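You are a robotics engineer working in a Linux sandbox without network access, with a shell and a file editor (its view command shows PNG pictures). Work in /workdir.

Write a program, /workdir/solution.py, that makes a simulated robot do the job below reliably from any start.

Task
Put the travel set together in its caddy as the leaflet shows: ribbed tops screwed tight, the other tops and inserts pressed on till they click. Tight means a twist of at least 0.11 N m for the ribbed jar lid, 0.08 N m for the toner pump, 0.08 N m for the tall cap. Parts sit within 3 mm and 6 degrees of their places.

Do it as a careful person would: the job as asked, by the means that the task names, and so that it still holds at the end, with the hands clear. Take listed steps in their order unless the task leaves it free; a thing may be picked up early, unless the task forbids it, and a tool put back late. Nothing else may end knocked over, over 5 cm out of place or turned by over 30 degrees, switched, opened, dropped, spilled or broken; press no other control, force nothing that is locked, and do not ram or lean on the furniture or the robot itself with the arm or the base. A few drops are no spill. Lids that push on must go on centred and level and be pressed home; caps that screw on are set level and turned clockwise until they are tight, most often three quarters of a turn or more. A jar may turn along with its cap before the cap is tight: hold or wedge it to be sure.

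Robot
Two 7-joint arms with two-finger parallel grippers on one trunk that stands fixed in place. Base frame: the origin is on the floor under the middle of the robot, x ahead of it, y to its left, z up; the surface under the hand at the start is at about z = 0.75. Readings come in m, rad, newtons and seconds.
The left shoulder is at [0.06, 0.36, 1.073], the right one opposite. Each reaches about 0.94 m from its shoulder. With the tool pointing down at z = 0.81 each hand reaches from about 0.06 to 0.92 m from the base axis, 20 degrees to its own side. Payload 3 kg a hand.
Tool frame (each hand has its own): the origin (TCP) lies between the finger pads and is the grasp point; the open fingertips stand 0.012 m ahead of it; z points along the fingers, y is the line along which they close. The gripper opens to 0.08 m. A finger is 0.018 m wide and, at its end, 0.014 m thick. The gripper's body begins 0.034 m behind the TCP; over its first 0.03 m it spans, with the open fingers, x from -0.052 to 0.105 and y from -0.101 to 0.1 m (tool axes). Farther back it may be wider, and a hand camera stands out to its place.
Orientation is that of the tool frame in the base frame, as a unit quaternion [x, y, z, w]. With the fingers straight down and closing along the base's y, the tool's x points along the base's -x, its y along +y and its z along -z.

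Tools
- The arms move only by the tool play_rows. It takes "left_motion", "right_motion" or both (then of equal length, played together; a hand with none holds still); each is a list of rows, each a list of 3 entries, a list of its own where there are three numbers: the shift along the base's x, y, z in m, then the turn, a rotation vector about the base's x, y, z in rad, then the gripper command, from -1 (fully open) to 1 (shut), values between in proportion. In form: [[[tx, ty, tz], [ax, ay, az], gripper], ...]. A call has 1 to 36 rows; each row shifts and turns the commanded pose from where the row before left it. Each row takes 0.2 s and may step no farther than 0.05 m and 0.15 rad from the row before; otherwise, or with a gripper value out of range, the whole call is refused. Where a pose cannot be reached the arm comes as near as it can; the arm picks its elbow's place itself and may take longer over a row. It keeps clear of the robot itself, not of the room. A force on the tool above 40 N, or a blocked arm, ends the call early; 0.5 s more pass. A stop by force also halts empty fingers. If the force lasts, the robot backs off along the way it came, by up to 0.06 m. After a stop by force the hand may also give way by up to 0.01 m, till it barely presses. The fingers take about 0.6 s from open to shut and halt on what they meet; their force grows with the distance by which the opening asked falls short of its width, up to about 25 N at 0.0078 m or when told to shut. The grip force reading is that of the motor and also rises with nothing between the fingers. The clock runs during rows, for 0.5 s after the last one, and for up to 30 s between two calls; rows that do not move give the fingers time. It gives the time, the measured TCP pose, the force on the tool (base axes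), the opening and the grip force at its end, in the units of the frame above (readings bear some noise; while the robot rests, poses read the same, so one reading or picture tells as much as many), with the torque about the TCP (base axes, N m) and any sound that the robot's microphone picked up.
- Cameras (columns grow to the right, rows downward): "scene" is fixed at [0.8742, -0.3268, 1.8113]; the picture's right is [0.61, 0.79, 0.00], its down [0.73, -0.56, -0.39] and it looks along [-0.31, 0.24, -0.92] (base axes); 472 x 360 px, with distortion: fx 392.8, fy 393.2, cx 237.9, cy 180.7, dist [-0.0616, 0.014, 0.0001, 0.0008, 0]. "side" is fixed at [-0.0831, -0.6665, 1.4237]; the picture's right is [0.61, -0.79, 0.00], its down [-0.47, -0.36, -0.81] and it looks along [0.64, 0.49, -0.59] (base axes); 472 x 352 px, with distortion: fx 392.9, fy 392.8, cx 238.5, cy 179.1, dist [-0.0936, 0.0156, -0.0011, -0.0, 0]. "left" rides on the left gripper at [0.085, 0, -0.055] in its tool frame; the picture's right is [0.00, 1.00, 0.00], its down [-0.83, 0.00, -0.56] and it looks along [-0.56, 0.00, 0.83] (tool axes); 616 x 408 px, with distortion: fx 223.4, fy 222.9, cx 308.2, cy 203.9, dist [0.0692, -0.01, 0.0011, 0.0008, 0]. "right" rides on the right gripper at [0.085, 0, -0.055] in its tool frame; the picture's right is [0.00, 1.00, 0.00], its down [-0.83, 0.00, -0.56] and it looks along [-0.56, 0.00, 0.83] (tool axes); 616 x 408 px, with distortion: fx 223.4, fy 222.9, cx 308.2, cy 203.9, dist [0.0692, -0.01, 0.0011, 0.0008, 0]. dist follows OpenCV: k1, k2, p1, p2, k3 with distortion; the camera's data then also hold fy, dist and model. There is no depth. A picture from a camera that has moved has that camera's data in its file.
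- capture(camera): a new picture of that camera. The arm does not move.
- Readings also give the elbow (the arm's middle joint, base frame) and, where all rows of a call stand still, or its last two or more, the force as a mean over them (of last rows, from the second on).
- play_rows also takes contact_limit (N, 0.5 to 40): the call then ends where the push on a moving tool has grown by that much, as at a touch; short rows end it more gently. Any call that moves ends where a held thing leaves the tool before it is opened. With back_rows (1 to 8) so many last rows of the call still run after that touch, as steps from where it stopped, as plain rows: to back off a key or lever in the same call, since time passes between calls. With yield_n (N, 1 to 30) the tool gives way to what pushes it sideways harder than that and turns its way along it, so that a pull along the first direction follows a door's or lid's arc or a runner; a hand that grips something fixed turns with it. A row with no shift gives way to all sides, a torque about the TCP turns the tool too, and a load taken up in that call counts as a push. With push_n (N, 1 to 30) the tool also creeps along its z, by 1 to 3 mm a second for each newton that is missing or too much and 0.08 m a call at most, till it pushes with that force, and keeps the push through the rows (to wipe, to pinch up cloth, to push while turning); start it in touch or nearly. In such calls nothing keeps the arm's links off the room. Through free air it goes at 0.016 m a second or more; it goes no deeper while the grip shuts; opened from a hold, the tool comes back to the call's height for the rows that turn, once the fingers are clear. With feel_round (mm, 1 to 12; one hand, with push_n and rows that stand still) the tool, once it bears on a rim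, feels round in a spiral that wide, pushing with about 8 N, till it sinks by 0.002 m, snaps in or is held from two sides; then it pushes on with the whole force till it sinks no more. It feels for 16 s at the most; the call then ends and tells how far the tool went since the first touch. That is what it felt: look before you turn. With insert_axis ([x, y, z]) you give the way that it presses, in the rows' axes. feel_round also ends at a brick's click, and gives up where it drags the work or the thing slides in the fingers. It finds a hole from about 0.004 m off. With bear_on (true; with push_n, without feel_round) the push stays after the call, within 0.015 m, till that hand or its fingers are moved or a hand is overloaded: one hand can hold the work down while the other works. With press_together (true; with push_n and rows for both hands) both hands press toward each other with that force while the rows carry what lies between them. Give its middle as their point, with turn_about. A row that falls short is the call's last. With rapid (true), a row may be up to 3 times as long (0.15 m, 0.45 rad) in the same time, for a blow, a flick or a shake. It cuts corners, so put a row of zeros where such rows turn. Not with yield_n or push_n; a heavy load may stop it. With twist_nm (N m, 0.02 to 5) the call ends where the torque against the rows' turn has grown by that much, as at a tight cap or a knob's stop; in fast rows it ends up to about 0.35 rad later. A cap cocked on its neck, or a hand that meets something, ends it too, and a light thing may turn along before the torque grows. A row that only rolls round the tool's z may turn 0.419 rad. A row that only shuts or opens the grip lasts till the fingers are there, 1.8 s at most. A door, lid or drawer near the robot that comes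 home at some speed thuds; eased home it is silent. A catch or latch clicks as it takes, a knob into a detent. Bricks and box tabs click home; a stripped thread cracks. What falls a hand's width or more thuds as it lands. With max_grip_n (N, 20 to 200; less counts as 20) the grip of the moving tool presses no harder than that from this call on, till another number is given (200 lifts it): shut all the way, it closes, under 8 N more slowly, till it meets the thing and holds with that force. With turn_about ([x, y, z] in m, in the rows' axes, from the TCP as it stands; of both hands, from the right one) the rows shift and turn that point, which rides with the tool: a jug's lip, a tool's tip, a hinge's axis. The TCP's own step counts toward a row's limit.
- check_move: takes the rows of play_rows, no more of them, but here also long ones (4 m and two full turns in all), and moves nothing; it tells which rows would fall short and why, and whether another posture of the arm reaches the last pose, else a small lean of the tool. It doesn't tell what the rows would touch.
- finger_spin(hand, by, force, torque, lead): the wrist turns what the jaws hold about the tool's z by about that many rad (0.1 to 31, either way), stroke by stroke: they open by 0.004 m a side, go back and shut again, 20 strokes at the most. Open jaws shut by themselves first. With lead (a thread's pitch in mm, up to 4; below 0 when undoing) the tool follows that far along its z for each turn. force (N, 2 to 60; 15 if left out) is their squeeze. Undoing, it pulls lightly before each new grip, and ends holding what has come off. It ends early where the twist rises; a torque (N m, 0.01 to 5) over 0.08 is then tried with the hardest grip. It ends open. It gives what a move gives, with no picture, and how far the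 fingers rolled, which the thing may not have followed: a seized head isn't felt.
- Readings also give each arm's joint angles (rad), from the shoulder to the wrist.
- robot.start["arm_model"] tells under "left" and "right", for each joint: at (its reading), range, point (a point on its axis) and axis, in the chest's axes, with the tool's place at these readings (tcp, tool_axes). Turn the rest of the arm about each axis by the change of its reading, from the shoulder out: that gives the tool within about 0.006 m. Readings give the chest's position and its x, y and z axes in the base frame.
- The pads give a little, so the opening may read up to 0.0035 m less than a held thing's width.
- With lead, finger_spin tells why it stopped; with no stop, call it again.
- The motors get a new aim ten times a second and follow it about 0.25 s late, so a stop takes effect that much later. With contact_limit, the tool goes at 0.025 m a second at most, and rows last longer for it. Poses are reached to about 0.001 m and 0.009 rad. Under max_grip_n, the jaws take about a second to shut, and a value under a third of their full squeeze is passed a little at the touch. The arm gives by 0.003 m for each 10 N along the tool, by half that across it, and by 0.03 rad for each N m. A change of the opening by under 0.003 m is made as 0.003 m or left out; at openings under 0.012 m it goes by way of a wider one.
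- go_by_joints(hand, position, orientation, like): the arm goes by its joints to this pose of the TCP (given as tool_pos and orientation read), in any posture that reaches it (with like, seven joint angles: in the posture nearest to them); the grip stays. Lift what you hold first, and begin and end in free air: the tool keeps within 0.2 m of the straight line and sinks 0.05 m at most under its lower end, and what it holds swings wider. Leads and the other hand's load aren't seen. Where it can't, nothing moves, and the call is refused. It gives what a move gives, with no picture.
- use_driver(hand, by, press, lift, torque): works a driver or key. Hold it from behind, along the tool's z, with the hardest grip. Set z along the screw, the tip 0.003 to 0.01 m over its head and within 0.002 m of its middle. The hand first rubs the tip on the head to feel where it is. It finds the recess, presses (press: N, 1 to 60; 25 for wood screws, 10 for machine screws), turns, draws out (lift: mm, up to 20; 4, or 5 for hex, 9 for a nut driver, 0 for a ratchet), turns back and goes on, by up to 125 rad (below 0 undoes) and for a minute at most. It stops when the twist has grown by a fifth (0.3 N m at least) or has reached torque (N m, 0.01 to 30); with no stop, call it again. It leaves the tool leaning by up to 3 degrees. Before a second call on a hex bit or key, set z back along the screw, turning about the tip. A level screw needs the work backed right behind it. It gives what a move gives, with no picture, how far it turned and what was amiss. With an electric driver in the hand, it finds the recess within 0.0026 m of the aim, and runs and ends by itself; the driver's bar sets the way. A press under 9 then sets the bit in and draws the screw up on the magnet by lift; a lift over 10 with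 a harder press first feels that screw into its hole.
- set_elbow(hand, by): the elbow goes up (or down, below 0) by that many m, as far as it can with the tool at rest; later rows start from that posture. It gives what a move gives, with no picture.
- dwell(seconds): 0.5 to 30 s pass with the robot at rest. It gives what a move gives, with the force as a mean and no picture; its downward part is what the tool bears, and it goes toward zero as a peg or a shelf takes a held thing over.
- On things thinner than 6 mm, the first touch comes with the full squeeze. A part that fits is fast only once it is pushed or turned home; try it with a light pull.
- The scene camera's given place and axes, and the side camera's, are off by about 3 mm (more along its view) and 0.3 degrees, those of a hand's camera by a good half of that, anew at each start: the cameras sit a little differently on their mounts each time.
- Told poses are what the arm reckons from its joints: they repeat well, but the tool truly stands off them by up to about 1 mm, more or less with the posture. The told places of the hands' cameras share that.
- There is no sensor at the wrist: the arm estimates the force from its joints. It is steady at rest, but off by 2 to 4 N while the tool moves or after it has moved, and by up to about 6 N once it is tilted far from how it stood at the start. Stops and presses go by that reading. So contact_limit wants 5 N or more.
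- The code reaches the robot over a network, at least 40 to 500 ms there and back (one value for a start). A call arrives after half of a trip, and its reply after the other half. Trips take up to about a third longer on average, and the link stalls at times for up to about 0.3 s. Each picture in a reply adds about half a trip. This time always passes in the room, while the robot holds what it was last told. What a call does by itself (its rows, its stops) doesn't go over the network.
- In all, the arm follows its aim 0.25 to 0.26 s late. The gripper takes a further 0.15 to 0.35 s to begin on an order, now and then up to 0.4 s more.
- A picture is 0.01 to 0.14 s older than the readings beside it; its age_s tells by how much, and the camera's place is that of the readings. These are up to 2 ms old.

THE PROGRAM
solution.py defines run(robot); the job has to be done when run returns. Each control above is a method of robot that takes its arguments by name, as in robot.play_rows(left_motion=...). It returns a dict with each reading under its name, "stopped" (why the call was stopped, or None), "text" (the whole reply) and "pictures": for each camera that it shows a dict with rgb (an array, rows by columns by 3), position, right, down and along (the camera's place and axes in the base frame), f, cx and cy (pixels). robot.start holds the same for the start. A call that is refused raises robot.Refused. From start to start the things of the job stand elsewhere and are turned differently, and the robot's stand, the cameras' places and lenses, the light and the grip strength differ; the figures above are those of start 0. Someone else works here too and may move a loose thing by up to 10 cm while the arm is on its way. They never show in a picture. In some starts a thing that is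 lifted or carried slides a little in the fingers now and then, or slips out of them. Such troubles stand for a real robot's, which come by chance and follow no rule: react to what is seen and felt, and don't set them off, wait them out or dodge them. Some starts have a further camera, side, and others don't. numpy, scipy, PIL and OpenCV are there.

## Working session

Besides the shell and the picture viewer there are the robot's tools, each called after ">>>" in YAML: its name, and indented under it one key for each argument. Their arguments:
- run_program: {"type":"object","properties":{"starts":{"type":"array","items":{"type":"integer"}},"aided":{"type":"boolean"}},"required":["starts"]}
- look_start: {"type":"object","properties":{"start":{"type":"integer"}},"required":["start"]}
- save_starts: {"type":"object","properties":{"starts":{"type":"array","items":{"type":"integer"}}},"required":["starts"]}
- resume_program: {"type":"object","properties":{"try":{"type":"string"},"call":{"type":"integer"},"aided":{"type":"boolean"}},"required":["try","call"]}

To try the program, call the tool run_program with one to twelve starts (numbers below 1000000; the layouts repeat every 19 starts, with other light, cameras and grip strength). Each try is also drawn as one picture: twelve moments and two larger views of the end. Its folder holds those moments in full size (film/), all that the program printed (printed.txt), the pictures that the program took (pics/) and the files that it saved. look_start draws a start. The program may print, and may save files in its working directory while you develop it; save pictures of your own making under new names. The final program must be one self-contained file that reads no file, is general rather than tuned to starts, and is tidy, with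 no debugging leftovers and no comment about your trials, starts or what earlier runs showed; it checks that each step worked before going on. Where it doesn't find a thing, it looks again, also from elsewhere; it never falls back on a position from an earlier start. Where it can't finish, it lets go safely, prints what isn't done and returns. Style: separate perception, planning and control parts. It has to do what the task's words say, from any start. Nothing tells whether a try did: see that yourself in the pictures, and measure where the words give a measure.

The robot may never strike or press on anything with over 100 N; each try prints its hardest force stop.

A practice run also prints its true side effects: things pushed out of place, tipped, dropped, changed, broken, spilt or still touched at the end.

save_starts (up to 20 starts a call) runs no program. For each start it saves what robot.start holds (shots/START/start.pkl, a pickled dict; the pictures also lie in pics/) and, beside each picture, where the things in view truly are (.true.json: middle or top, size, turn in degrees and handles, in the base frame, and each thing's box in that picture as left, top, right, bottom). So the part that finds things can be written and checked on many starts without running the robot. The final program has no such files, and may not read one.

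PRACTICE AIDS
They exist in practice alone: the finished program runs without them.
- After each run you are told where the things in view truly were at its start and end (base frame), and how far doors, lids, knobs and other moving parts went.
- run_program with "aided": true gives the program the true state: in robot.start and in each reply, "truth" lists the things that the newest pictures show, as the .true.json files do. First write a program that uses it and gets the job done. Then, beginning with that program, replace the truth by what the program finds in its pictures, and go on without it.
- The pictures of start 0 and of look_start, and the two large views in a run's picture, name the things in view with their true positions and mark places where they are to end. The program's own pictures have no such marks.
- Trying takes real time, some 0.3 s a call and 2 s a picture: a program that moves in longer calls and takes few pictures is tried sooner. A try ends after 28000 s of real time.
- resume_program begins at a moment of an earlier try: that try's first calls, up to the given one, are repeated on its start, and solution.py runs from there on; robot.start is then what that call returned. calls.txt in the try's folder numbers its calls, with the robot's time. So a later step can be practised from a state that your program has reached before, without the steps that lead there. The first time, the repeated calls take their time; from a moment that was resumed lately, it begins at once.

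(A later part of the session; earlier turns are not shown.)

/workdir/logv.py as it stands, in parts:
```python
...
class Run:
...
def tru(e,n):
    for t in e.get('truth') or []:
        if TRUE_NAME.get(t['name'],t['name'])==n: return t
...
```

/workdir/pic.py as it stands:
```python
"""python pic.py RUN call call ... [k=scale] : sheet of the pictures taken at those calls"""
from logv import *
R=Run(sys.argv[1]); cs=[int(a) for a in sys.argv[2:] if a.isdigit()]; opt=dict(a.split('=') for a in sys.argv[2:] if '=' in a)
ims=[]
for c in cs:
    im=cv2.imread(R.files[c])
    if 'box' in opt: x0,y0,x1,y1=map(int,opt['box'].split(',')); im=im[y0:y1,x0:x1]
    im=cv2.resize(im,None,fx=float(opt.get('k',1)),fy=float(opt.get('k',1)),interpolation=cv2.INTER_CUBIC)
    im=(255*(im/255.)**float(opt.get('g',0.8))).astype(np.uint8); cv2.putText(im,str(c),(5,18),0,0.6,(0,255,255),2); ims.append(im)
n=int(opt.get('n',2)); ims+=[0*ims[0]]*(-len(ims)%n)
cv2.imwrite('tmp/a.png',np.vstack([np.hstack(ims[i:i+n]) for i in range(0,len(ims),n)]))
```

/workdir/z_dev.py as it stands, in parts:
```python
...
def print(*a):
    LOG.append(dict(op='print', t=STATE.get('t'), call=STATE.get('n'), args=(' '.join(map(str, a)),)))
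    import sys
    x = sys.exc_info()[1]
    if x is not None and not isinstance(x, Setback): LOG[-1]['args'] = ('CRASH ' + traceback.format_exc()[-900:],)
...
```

View /workdir/tmp/a.png

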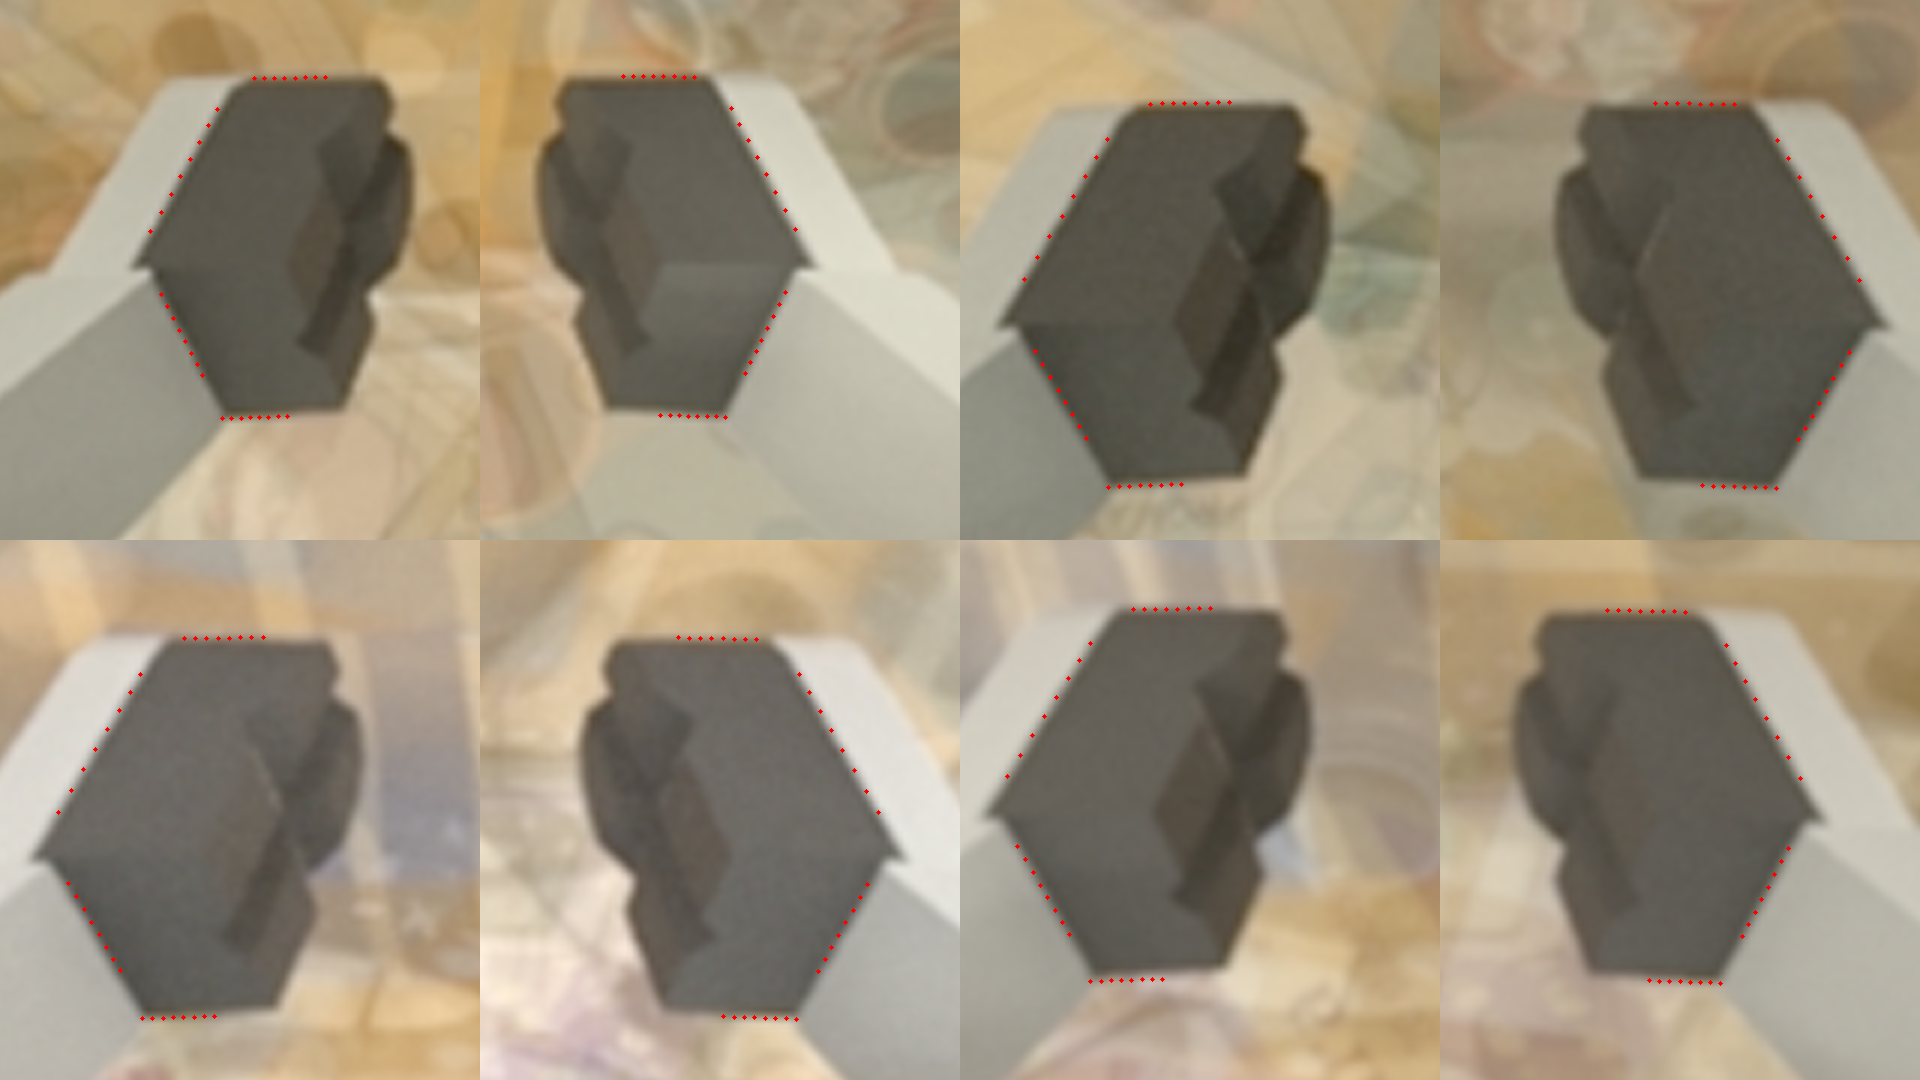

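```bash
cd /workdir; python logv.py 35_62 372 416 c | cut -c1-190 | sed 's/^ *//' ; python pic.py 35_62 379 395 412 414 k=1 n=2
```

```text
0 t0 survey [] True (52s)
372 capture
372 t738 confirm toner pump True: e=[-0.4  1.5  0.5] tilt 90/90 -> e=[-0.1  0.4  0.6] tilt 90/90
373 t742 play l n4 d=[ 25.3  19.9 -32.6] conta=8-> [525.9  51.3 773.5] yaw -140 lean 45.2 F=[0 1 2] Mz -0.26 w45.4 g0  
374 t743 play l n2 d=[0. 0. 0.] -> [525.9  51.  773.8] yaw -140 lean 45.2 F=[0 1 2] Mz -0.27 w25.8 g44  
375 t744 play l n2 d=[ 0.  0. 20.] -> [525.3  50.7 793.4] yaw -140 lean 45.1 F=[ 0  2 -1] Mz -0.34 w25.8 g44  
375 t744 insert ['left', 'stand']  (14s)
376 t749 play l n17 d=[218.5 132.7 133.4] -> [743.8 183.6 928. ] yaw -120 lean 45.0 F=[-1  2  0] Mz 0.47 w25.8 g44  
377 capture
378 t751 play l n4 d=[-60.6  34.9 -10.2] -> [682.9 218.9 916.7] yaw -120 lean 45.0 F=[1 2 0] Mz 0.30 w25.8 g45  
379 capture
379 t751 grip_seen toner pump d=[ 0.2 -0.3  2.3] rot 0.1
379 t751 follow_socket toner pump True pump stand [-0.6  1.2 -0.3] 
380 t754 play l n3 d=[  0.4   2.2 -20.4] -> [683.4 220.8 897.3] yaw -120 lean 45.0 F=[2 1 1] Mz 0.12 w25.8 g44  
380 t754 feel_in short -0.3 tol 17.3 calls 1
381 t759 play l n23 d=[  0.   -0.  -55.7] conta=7-> [684.  220.6 841.9] yaw -120 lean 45.0 F=[1 1 1] Mz 0.29 w25.8 g44  
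382 t760 play l n2 d=[0. 0. 0.] -> [683.9 220.6 841.7] yaw -120 lean 44.8 F=[1 1 1] Mz 0.30 w58.7 g0  
383 t762 play l n2 d=[16.1 28.2 32.6] -> [700.1 249.2 874.3] yaw -120 lean 44.8 F=[ 0  0 -2] Mz 0.23 w58.7 g0  
384 t763 play l n2 d=[0. 0. 0.] -> [700.2 249.4 874.7] yaw -120 lean 44.9 F=[ 1  0 -1] Mz 0.15 w18.7 g0  
384 t763 next_move toner pump -> toner pump left lean 0 w27 seat cpu 0
385 t766 play l n12 d=[ 10.9 -84.7  18.8] -> [710.9 164.  893.8] yaw -60 lean 0.1 F=[ 0  3 -1] Mz -0.03 w18.7 g0  
386 capture
387 t769 play l n4 d=[-30.1  52.  -10.3] -> [680.3 215.7 882.5] yaw -60 lean 0.4 F=[0 1 1] Mz 0.00 w45.8 g0  
388 capture
388 t769 confirm toner pump True: e=[-0.3  0.1 -0.1] tilt 0/0 -> e=[-0.3 -0.7  1.2] tilt 2/0
389 t772 play l n4 d=[ -0.1   0.3 -44.6] conta=8-> [680.4 216.2 838.3] yaw -60 lean 1.8 F=[0 2 2] Mz 0.03 w45.8 g0  
390 t774 play l n2 d=[0. 0. 0.] -> [680.4 216.5 838.2] yaw -60 lean 1.6 F=[0 1 2] Mz 0.04 w25.8 g44  
391 t776 play l n5 d=[ 0.  0. 70.] -> [680.1 216.3 907.9] yaw -60 lean 1.6 F=[0 1 0] Mz -0.08 w25.8 g44  
391 t776 insert ['left', 'seat']  ERR Setback('the place for the toner pump is not to be seen') (102s)
392 t779 play l n13 d=[ -92.3 -380.4   47. ] -> [ 588.5 -163.4  954.7] yaw -119 lean 0.3 F=[-1  2 -1] Mz -0.06 w25.6 g44  
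393 capture
394 t781 play l n4 d=[29.7 52.3 -9.9] -> [ 618.  -112.   945.4] yaw -119 lean 0.3 F=[0 1 0] Mz -0.02 w25.6 g44  
395 capture
395 t781 grip_seen toner pump d=[-0.2 -0.2  2.5] rot 0.1
395 t781 follow_socket toner pump True caddy [0.3 0.6 0.1] e=[ 0.4  0.8 -0.1] tilt  toner bottle [ 0.9  0.7 -0.3] e=[0.5 1.  0.4] tilt 0/0
396 t784 play l n3 d=[  0.8   0.8 -19.9] -> [ 619.1 -110.5  925.2] yaw -119 lean 0.3 F=[0 2 0] Mz 0.02 w25.3 g44  
396 t784 feel_in short 2.9 tol 2.0 calls 13
397 t791 play l n30 d=[ -0.1  -0.1 -73.1] conta=7-> [ 619.4 -111.5  858.3] yaw -119 lean 0.3 F=[0 2 0] Mz 0.05 w25.3 g44 stopped in row 30 (left hand): the force 
398 t792 play l n3 d=[-0.2  1.3  1.7] -> [ 618.9 -109.7  859.7] yaw -119 lean 0.4 F=[ 0  1 -1] Mz 0.06 w25.3 g43  
399 t794 play l n6 d=[ 0.1 -0.1 -7.7] conta=7-> [ 619.  -110.1  858.1] yaw -119 lean 0.2 F=[0 2 1] Mz 0.02 w25.3 g44 stopped in row 6 (left hand): the force  
400 t796 play l n3 d=[-0.7 -1.6  1.8] -> [ 617.9 -111.1  859.2] yaw -119 lean 0.2 F=[0 3 0] Mz 0.09 w25.3 g44  
401 t798 play l n5 d=[ 0.1 -0.2 -7.4] conta=7-> [ 618.1 -111.4  858.1] yaw -119 lean 0.2 F=[0 2 1] Mz 0.05 w25.3 g44 stopped in row 5 (left hand): the force  
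402 t799 play l n3 d=[0.2 1.2 1.7] -> [ 618.1 -110.1  859.7] yaw -119 lean 0.3 F=[0 2 0] Mz -0.10 w25.3 g44  
403 t801 play l n6 d=[ 0.  -0.  -7.6] conta=7-> [ 617.9 -110.3  858. ] yaw -119 lean 0.2 F=[1 2 2] Mz -0.01 w25.3 g44 stopped in row 6 (left hand): the force  
404 t803 play l n3 d=[ 1.3 -1.4  2.1] -> [ 619.3 -111.1  860.1] yaw -119 lean 0.3 F=[ 0  2 -1] Mz 0.14 w25.3 g44  
405 t804 play l n6 d=[-0.  -0.2 -7.9] conta=7-> [ 619.7 -111.7  858.2] yaw -119 lean 0.3 F=[0 1 1] Mz 0.08 w25.3 g44 stopped in row 5 (left hand): the force  
406 t806 play l n3 d=[-1.9  0.7  1.8] -> [ 617.5 -110.7  859.9] yaw -120 lean 0.2 F=[1 1 0] Mz 0.00 w25.3 g44  
407 t808 play l n6 d=[ 0.1 -0.1 -7.8] conta=7-> [ 617.7 -110.9  858.2] yaw -120 lean 0.2 F=[0 1 1] Mz -0.02 w25.3 g44 stopped in row 6 (left hand): the force  
408 t809 play l n3 d=[ 1.9 -0.   1.9] -> [ 619.4 -110.6  859.9] yaw -119 lean 0.5 F=[-1  1 -1] Mz 0.04 w25.3 g44  
409 t811 play l n6 d=[ 0.1 -0.1 -7.8] conta=7-> [ 619.4 -110.9  858.1] yaw -119 lean 0.5 F=[1 1 0] Mz -0.03 w25.3 g44 stopped in row 6 (left hand): the force  
410 t813 play l n6 d=[ 0.   0.  79.6] -> [ 619.6 -110.2  937.8] yaw -119 lean 0.5 F=[-1  3  0] Mz 0.01 w25.3 g44  
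410 t813 find_socket ['left', 'seat']  ERR Setback('the place for the toner pump is not to be seen') (64s)
411 t815 play l n4 d=[-30.  -52.7  19.6] -> [ 589.5 -163.1  957.6] yaw -119 lean 0.3 F=[ 1  2 -1] Mz 0.01 w25.3 g44  
412 capture
413 t817 play l n4 d=[ 29.3  52.4 -10.1] -> [ 618.8 -111.1  947.9] yaw -119 lean 0.2 F=[0 3 0] Mz 0.04 w25.3 g44  
414 capture
414 t817 grip_seen toner pump d=[ 0.2 -0.1  3.3] rot 0.0
414 t817 follow_socket toner pump False caddy [ 0.  -0.1 -0.2] e=[ 0.4  0.6 -0.2] tilt  toner bottle [-0.5  0.2 -0. ] e=[  0.1   0.2 -88.6] ti
415 t821 play l n9 d=[-113.3   40.1  -47.6] -> [505.4 -70.8 900. ] yaw -120 lean 30.3 F=[1 2 0] Mz -0.22 w25.3 g44  
416 capture
```

View /workdir/tmp/a.png

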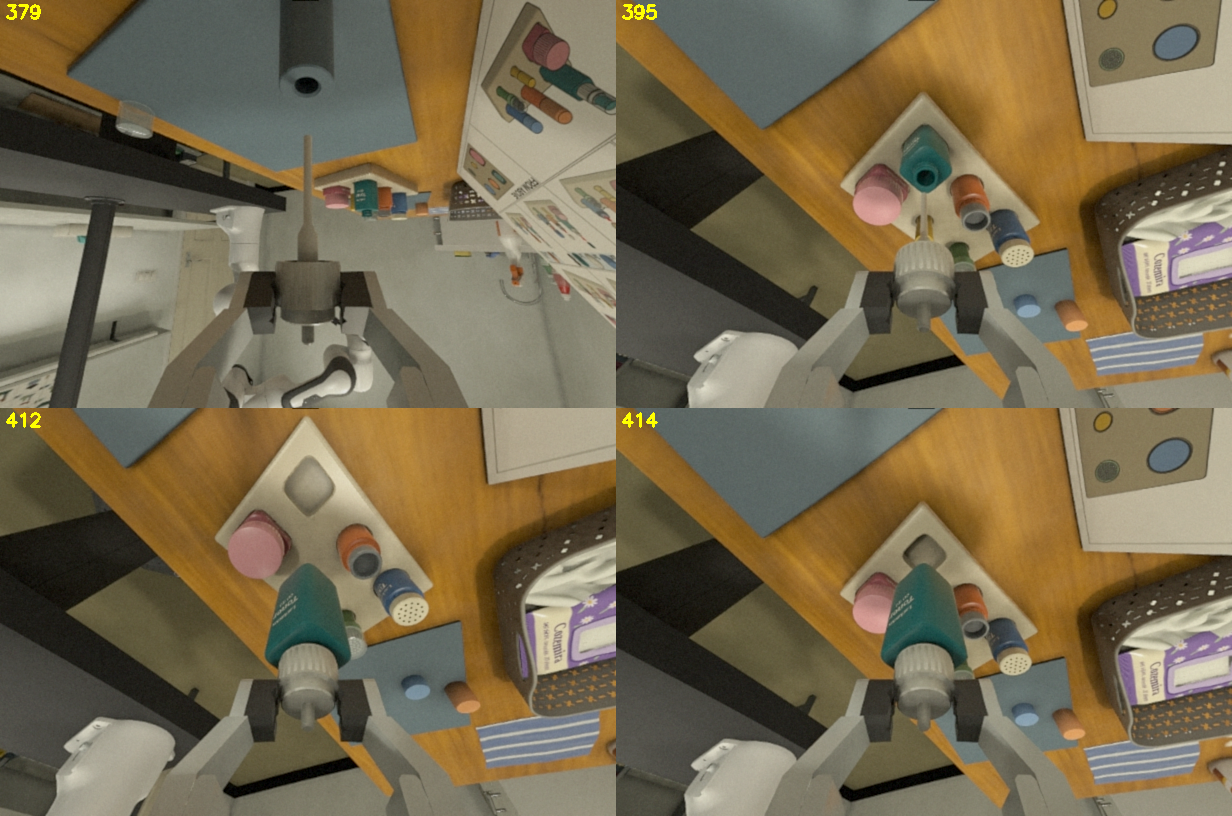

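```bash
cd /workdir; python logv.py 35_68 556 592 c | cut -c1-170 | sed 's/^ *//' ; python - <<'EOF'
from logv import *
R=Run('35_68'); last=None
for e in R.log:
    if 555<(e.get('call') or 0)<592 and e.get('truth'):
        x=[(n,tru(e,n)['centre'],tru(e,n)['tilt']) for n in ('roller bottle','tall cap') if tru(e,n)]
        if x!=last: print(e['call'],x)
        last=x
EOF
python pic.py 35_68 564 586 588 k=1 n=3
```

```text
0 t0 survey [] True (47s)
556 capture
557 t1035 play r n4 d=[-43.6 -41.9 -10. ] -> [615.8 -80.5 898.7] yaw 44 lean 0.1 F=[0 3 2] Mz 0.19 w34.4 g28  
558 capture
558 t1035 grip_seen tall cap d=[0. 0. 0.] rot 0.0
558 t1035 follow_socket tall cap True caddy [-0.5 -0.9  0.6] e=[-0.7 -0.7 -0.1] tilt  roller bottle [-0.3 -0.9  1.1] e=[-0.1  0.3  1.4] tilt 
559 t1037 play r n3 d=[ -0.3  -0.8 -20.9] -> [615.6 -81.1 878.1] yaw 43 lean 0.2 F=[0 2 2] Mz 0.17 w34.4 g28  
559 t1037 feel_in short -1.0 tol 2.0 calls 1
560 t1041 play r n15 d=[ -0.   -0.  -35.3] conta=7-> [615.6 -81.1 844.6] yaw 43 lean 0.2 F=[-1  3  2] Mz 0.12 w34.4 g28 stopped in row 15 (right hand): the forc 
560 t1041 screw_on ['right', 'tall cap'] True (60s)
561 t1044 play r n14 d=[0.  0.8 0. ] push_=7 twist=0.3-> [616.1 -79.  843.7] yaw -61 lean 0.4 F=[1 3 5] Mz 0.15 w34.4 g28  
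562 t1045 play r n1 d=[0.  0.  2.8] -> [615.7 -79.5 843.8] yaw -61 lean 0.6 F=[1 3 3] Mz 0.16 w34.4 g28  
563 t1046 play r n2 d=[0. 0. 0.] -> [615.5 -80.5 842.6] yaw -61 lean 0.3 F=[2 3 1] Mz 0.14 w66.5 g0  
564 t1048 play r n2 d=[0. 0. 0.] -> [615.5 -80.4 842.7] yaw -61 lean 0.3 F=[2 3 1] Mz 0.14 w43.5 g0  
565 t1056 play r n36 d=[ 0.8 -0.2  0. ] -> [616.6 -80.8 843.4] yaw -136 lean 0.1 F=[-2  4 -1] Mz 0.04 w43.5 g0  
566 t1057 play r n1 d=[-0.6 -0.3  1.2] conta=8-> [615.4 -80.4 844.3] yaw -136 lean 0.2 F=[ 1  4 -2] Mz 0.03 w43.5 g0  
567 t1059 play r n2 d=[0. 0. 0.] -> [615.8 -80.7 844.4] yaw -136 lean 0.2 F=[-2  4  0] Mz 0.07 w34.4 g28  
568 t1068 play r n36 d=[ 0.  -0.2  0. ] push_=7 twist=0.3-> [616.8 -80.7 841.5] yaw -61 lean 0.4 F=[1 2 6] Mz 0.15 w34.4 g28  
569 t1069 play r n1 d=[0.  0.  2.8] -> [616.1 -81.  842.1] yaw -61 lean 0.5 F=[3 4 2] Mz 0.20 w34.4 g28  
570 t1070 play r n2 d=[0. 0. 0.] -> [615.5 -81.  840.5] yaw -61 lean 0.1 F=[0 2 2] Mz 0.25 w66.4 g0  
571 t1072 play r n2 d=[0. 0. 0.] -> [615.6 -80.9 840.6] yaw -61 lean 0.1 F=[0 2 2] Mz 0.25 w43.4 g0  
572 t1080 play r n36 d=[-0.1  0.2  0. ] -> [615.5 -81.  840.1] yaw -136 lean 0.1 F=[0 2 0] Mz 0.05 w43.4 g0  
573 t1081 play r n1 d=[0.3 0.1 1.4] conta=8-> [615.5 -81.1 841.3] yaw -136 lean 0.2 F=[1 1 0] Mz 0.07 w43.4 g0  
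574 t1082 play r n2 d=[0. 0. 0.] -> [615.7 -81.2 842.4] yaw -136 lean 0.2 F=[0 1 2] Mz 0.02 w34.2 g28  
575 t1084 play r n6 d=[-0.   0.1  0. ] push_=16-> [616.6 -80.3 842. ] yaw -166 lean 0.4 F=[-2  0 16] Mz 0.25 w34.2 g27  
576 t1086 play r n6 d=[0.  0.1 0. ] push_=16-> [616.7 -80.6 841.7] yaw 164 lean 0.3 F=[-2  2 15] Mz 0.14 w34.2 g28  
577 t1088 play r n6 d=[0.1 0.1 0. ] push_=16-> [616.7 -80.3 841.1] yaw 134 lean 0.4 F=[-1  0 16] Mz 0.12 w34.2 g28  
578 t1090 play r n6 d=[0.1 0.  0. ] push_=16-> [616.9 -80.5 841.1] yaw 104 lean 0.2 F=[-1  0 15] Mz 0.21 w34.0 g28  
579 t1092 play r n6 d=[ 0.1 -0.   0. ] push_=16-> [616.7 -80.6 841. ] yaw 74 lean 0.1 F=[-4  1 18] Mz 0.15 w34.0 g28  
580 t1094 play r n6 d=[ 0.1 -0.1  0. ] push_=16-> [617.  -80.2 841. ] yaw 44 lean 0.1 F=[-3  2 14] Mz 0.06 w34.0 g27  
581 t1096 play r n6 d=[ 0.  -0.1  0. ] push_=16-> [617.  -80.1 841. ] yaw 14 lean 0.3 F=[-1  1 17] Mz 0.24 w34.0 g28  
582 t1096 play r n1 d=[0.  0.  6.6] -> [616.3 -80.2 841.2] yaw 14 lean 0.2 F=[2 1 3] Mz 0.14 w34.0 g27  
583 t1098 play r n2 d=[0. 0. 0.] -> [615.9 -80.8 840.3] yaw 14 lean 0.3 F=[2 1 2] Mz 0.13 w53.1 g0  
584 t1099 play r n2 d=[-0.1 -0.  45. ] -> [615.8 -80.7 884.8] yaw 14 lean 0.1 F=[1 2 0] Mz 0.00 w53.1 g0  
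585 t1101 play r n2 d=[0. 0. 0.] -> [615.9 -80.6 884.7] yaw 14 lean 0.1 F=[2 2 0] Mz 0.00 w26.0 g0  
586 capture
586 t1101 measure_seated tall cap none
586 t1101 follow_socket tall cap False caddy [-1.1 -0.9  0. ] e=[-0.8 -0.6 -0.1] tilt  roller bottle [-0.7 -1.1 -0.4] e=[  8.2 -13.8  -3.9] ti
587 t1102 play r n4 d=[57.5 13.4 10. ] -> [672.6 -67.2 895.1] yaw 14 lean 0.1 F=[0 3 0] Mz 0.07 w26.0 g0  
588 capture
588 t1102 measure_seated tall cap none
588 t1102 follow_socket tall cap False caddy [0.1 0.1 0.3] e=[-0.7 -0.5  0.2] tilt  roller bottle [0.1 0.1 0.3] e=[  8.3 -13.6  -3.7] ti
589 t1104 play r n4 d=[-57.2 -13.4  -9.8] -> [616.  -81.2 885.2] yaw 14 lean 0.1 F=[1 2 1] Mz 0.13 w26.0 g0  
589 t1104 next_move narrow cover -> narrow cover left lean 0 w26 seat cpu 0
590 t1110 play r n22 d=[-196.  -539.2  214.4] -> [ 420.3 -618.6 1099.6] yaw -40 lean 0.3 F=[1 2 1] Mz 0.04 w26.0 g0  
591 t1117 play l n31 d=[  96.5 -346.  -268.6] -> [516.6 276.  831.6] yaw -139 lean 0.2 F=[-2  0  0] Mz 0.07 w9.7 g0  
592 capture
558 [('roller bottle', [0.616, -0.081, 0.788], 0), ('tall cap', [0.617, -0.08, 0.888], 1)]
559 [('roller bottle', [0.616, -0.081, 0.788], 0), ('tall cap', [0.617, -0.081, 0.868], 1)]
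560 [('roller bottle', [0.617, -0.081, 0.789], 1), ('tall cap', [0.617, -0.081, 0.834], 1)]
581 [('roller bottle', [0.617, -0.081, 0.788], 0), ('tall cap', [0.617, -0.081, 0.83], 0)]
586 [('roller bottle', [0.607, -0.068, 0.793], 56), ('tall cap', [0.586, -0.04, 0.817], 56)]Traceback (most recent call last):
  File "/workdir/pic.py", line 6, in <module>
    im=cv2.imread(R.files[c])
                  ~~~~~~~^^^
KeyError: 564
```

View /workdir/tmp/a.png

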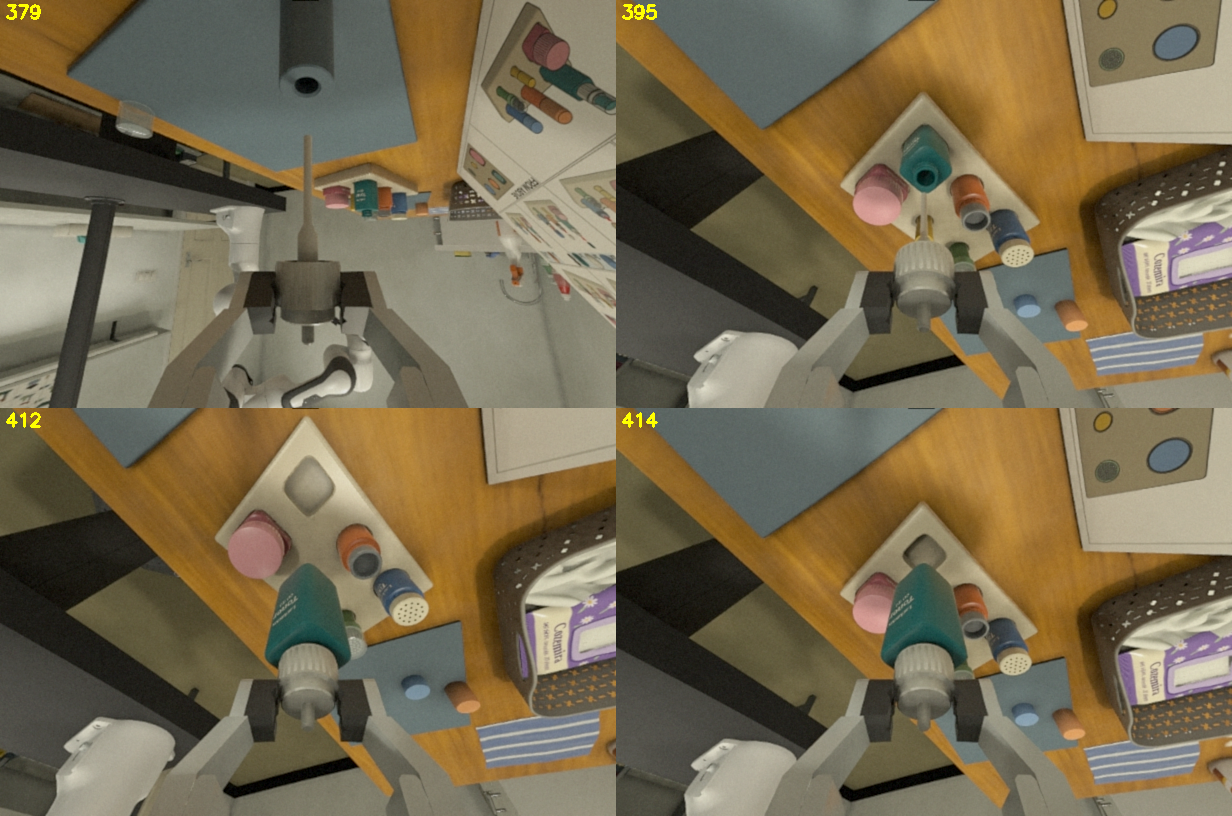

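```bash
cd /workdir && wc src/*.py && ls runs | tail -15
```

```text
   131    460   3490 src/a_geometry.py
   187   1319  11143 src/b1_shapes.py
    72    589   4408 src/b2_parts.py
    13    142    766 src/b3_gripper.py
    27    362   1867 src/b4_colours.py
    59    382   2630 src/b5_job.py
   103    615   4968 src/c1_camera.py
   132    938   7108 src/c2_fit.py
   180   1293  10027 src/c3_search.py
   177   1366   9337 src/c4_find.py
   127    807   6488 src/c5_scene.py
   176   1162  10408 src/c6_observer.py
   121    848   6519 src/d1_kinematics.py
   526   3971  30610 src/d2_planner.py
   185    996   8781 src/e1_arm.py
   519   2888  26502 src/e2_assembler.py
  2735  18138 145052 total
034_start54
034_start55
034_start56
035_start3
035_start53
035_start57
035_start58
035_start61
035_start62
035_start64
035_start66
035_start68
035_start69
035_start70
035_start71
```

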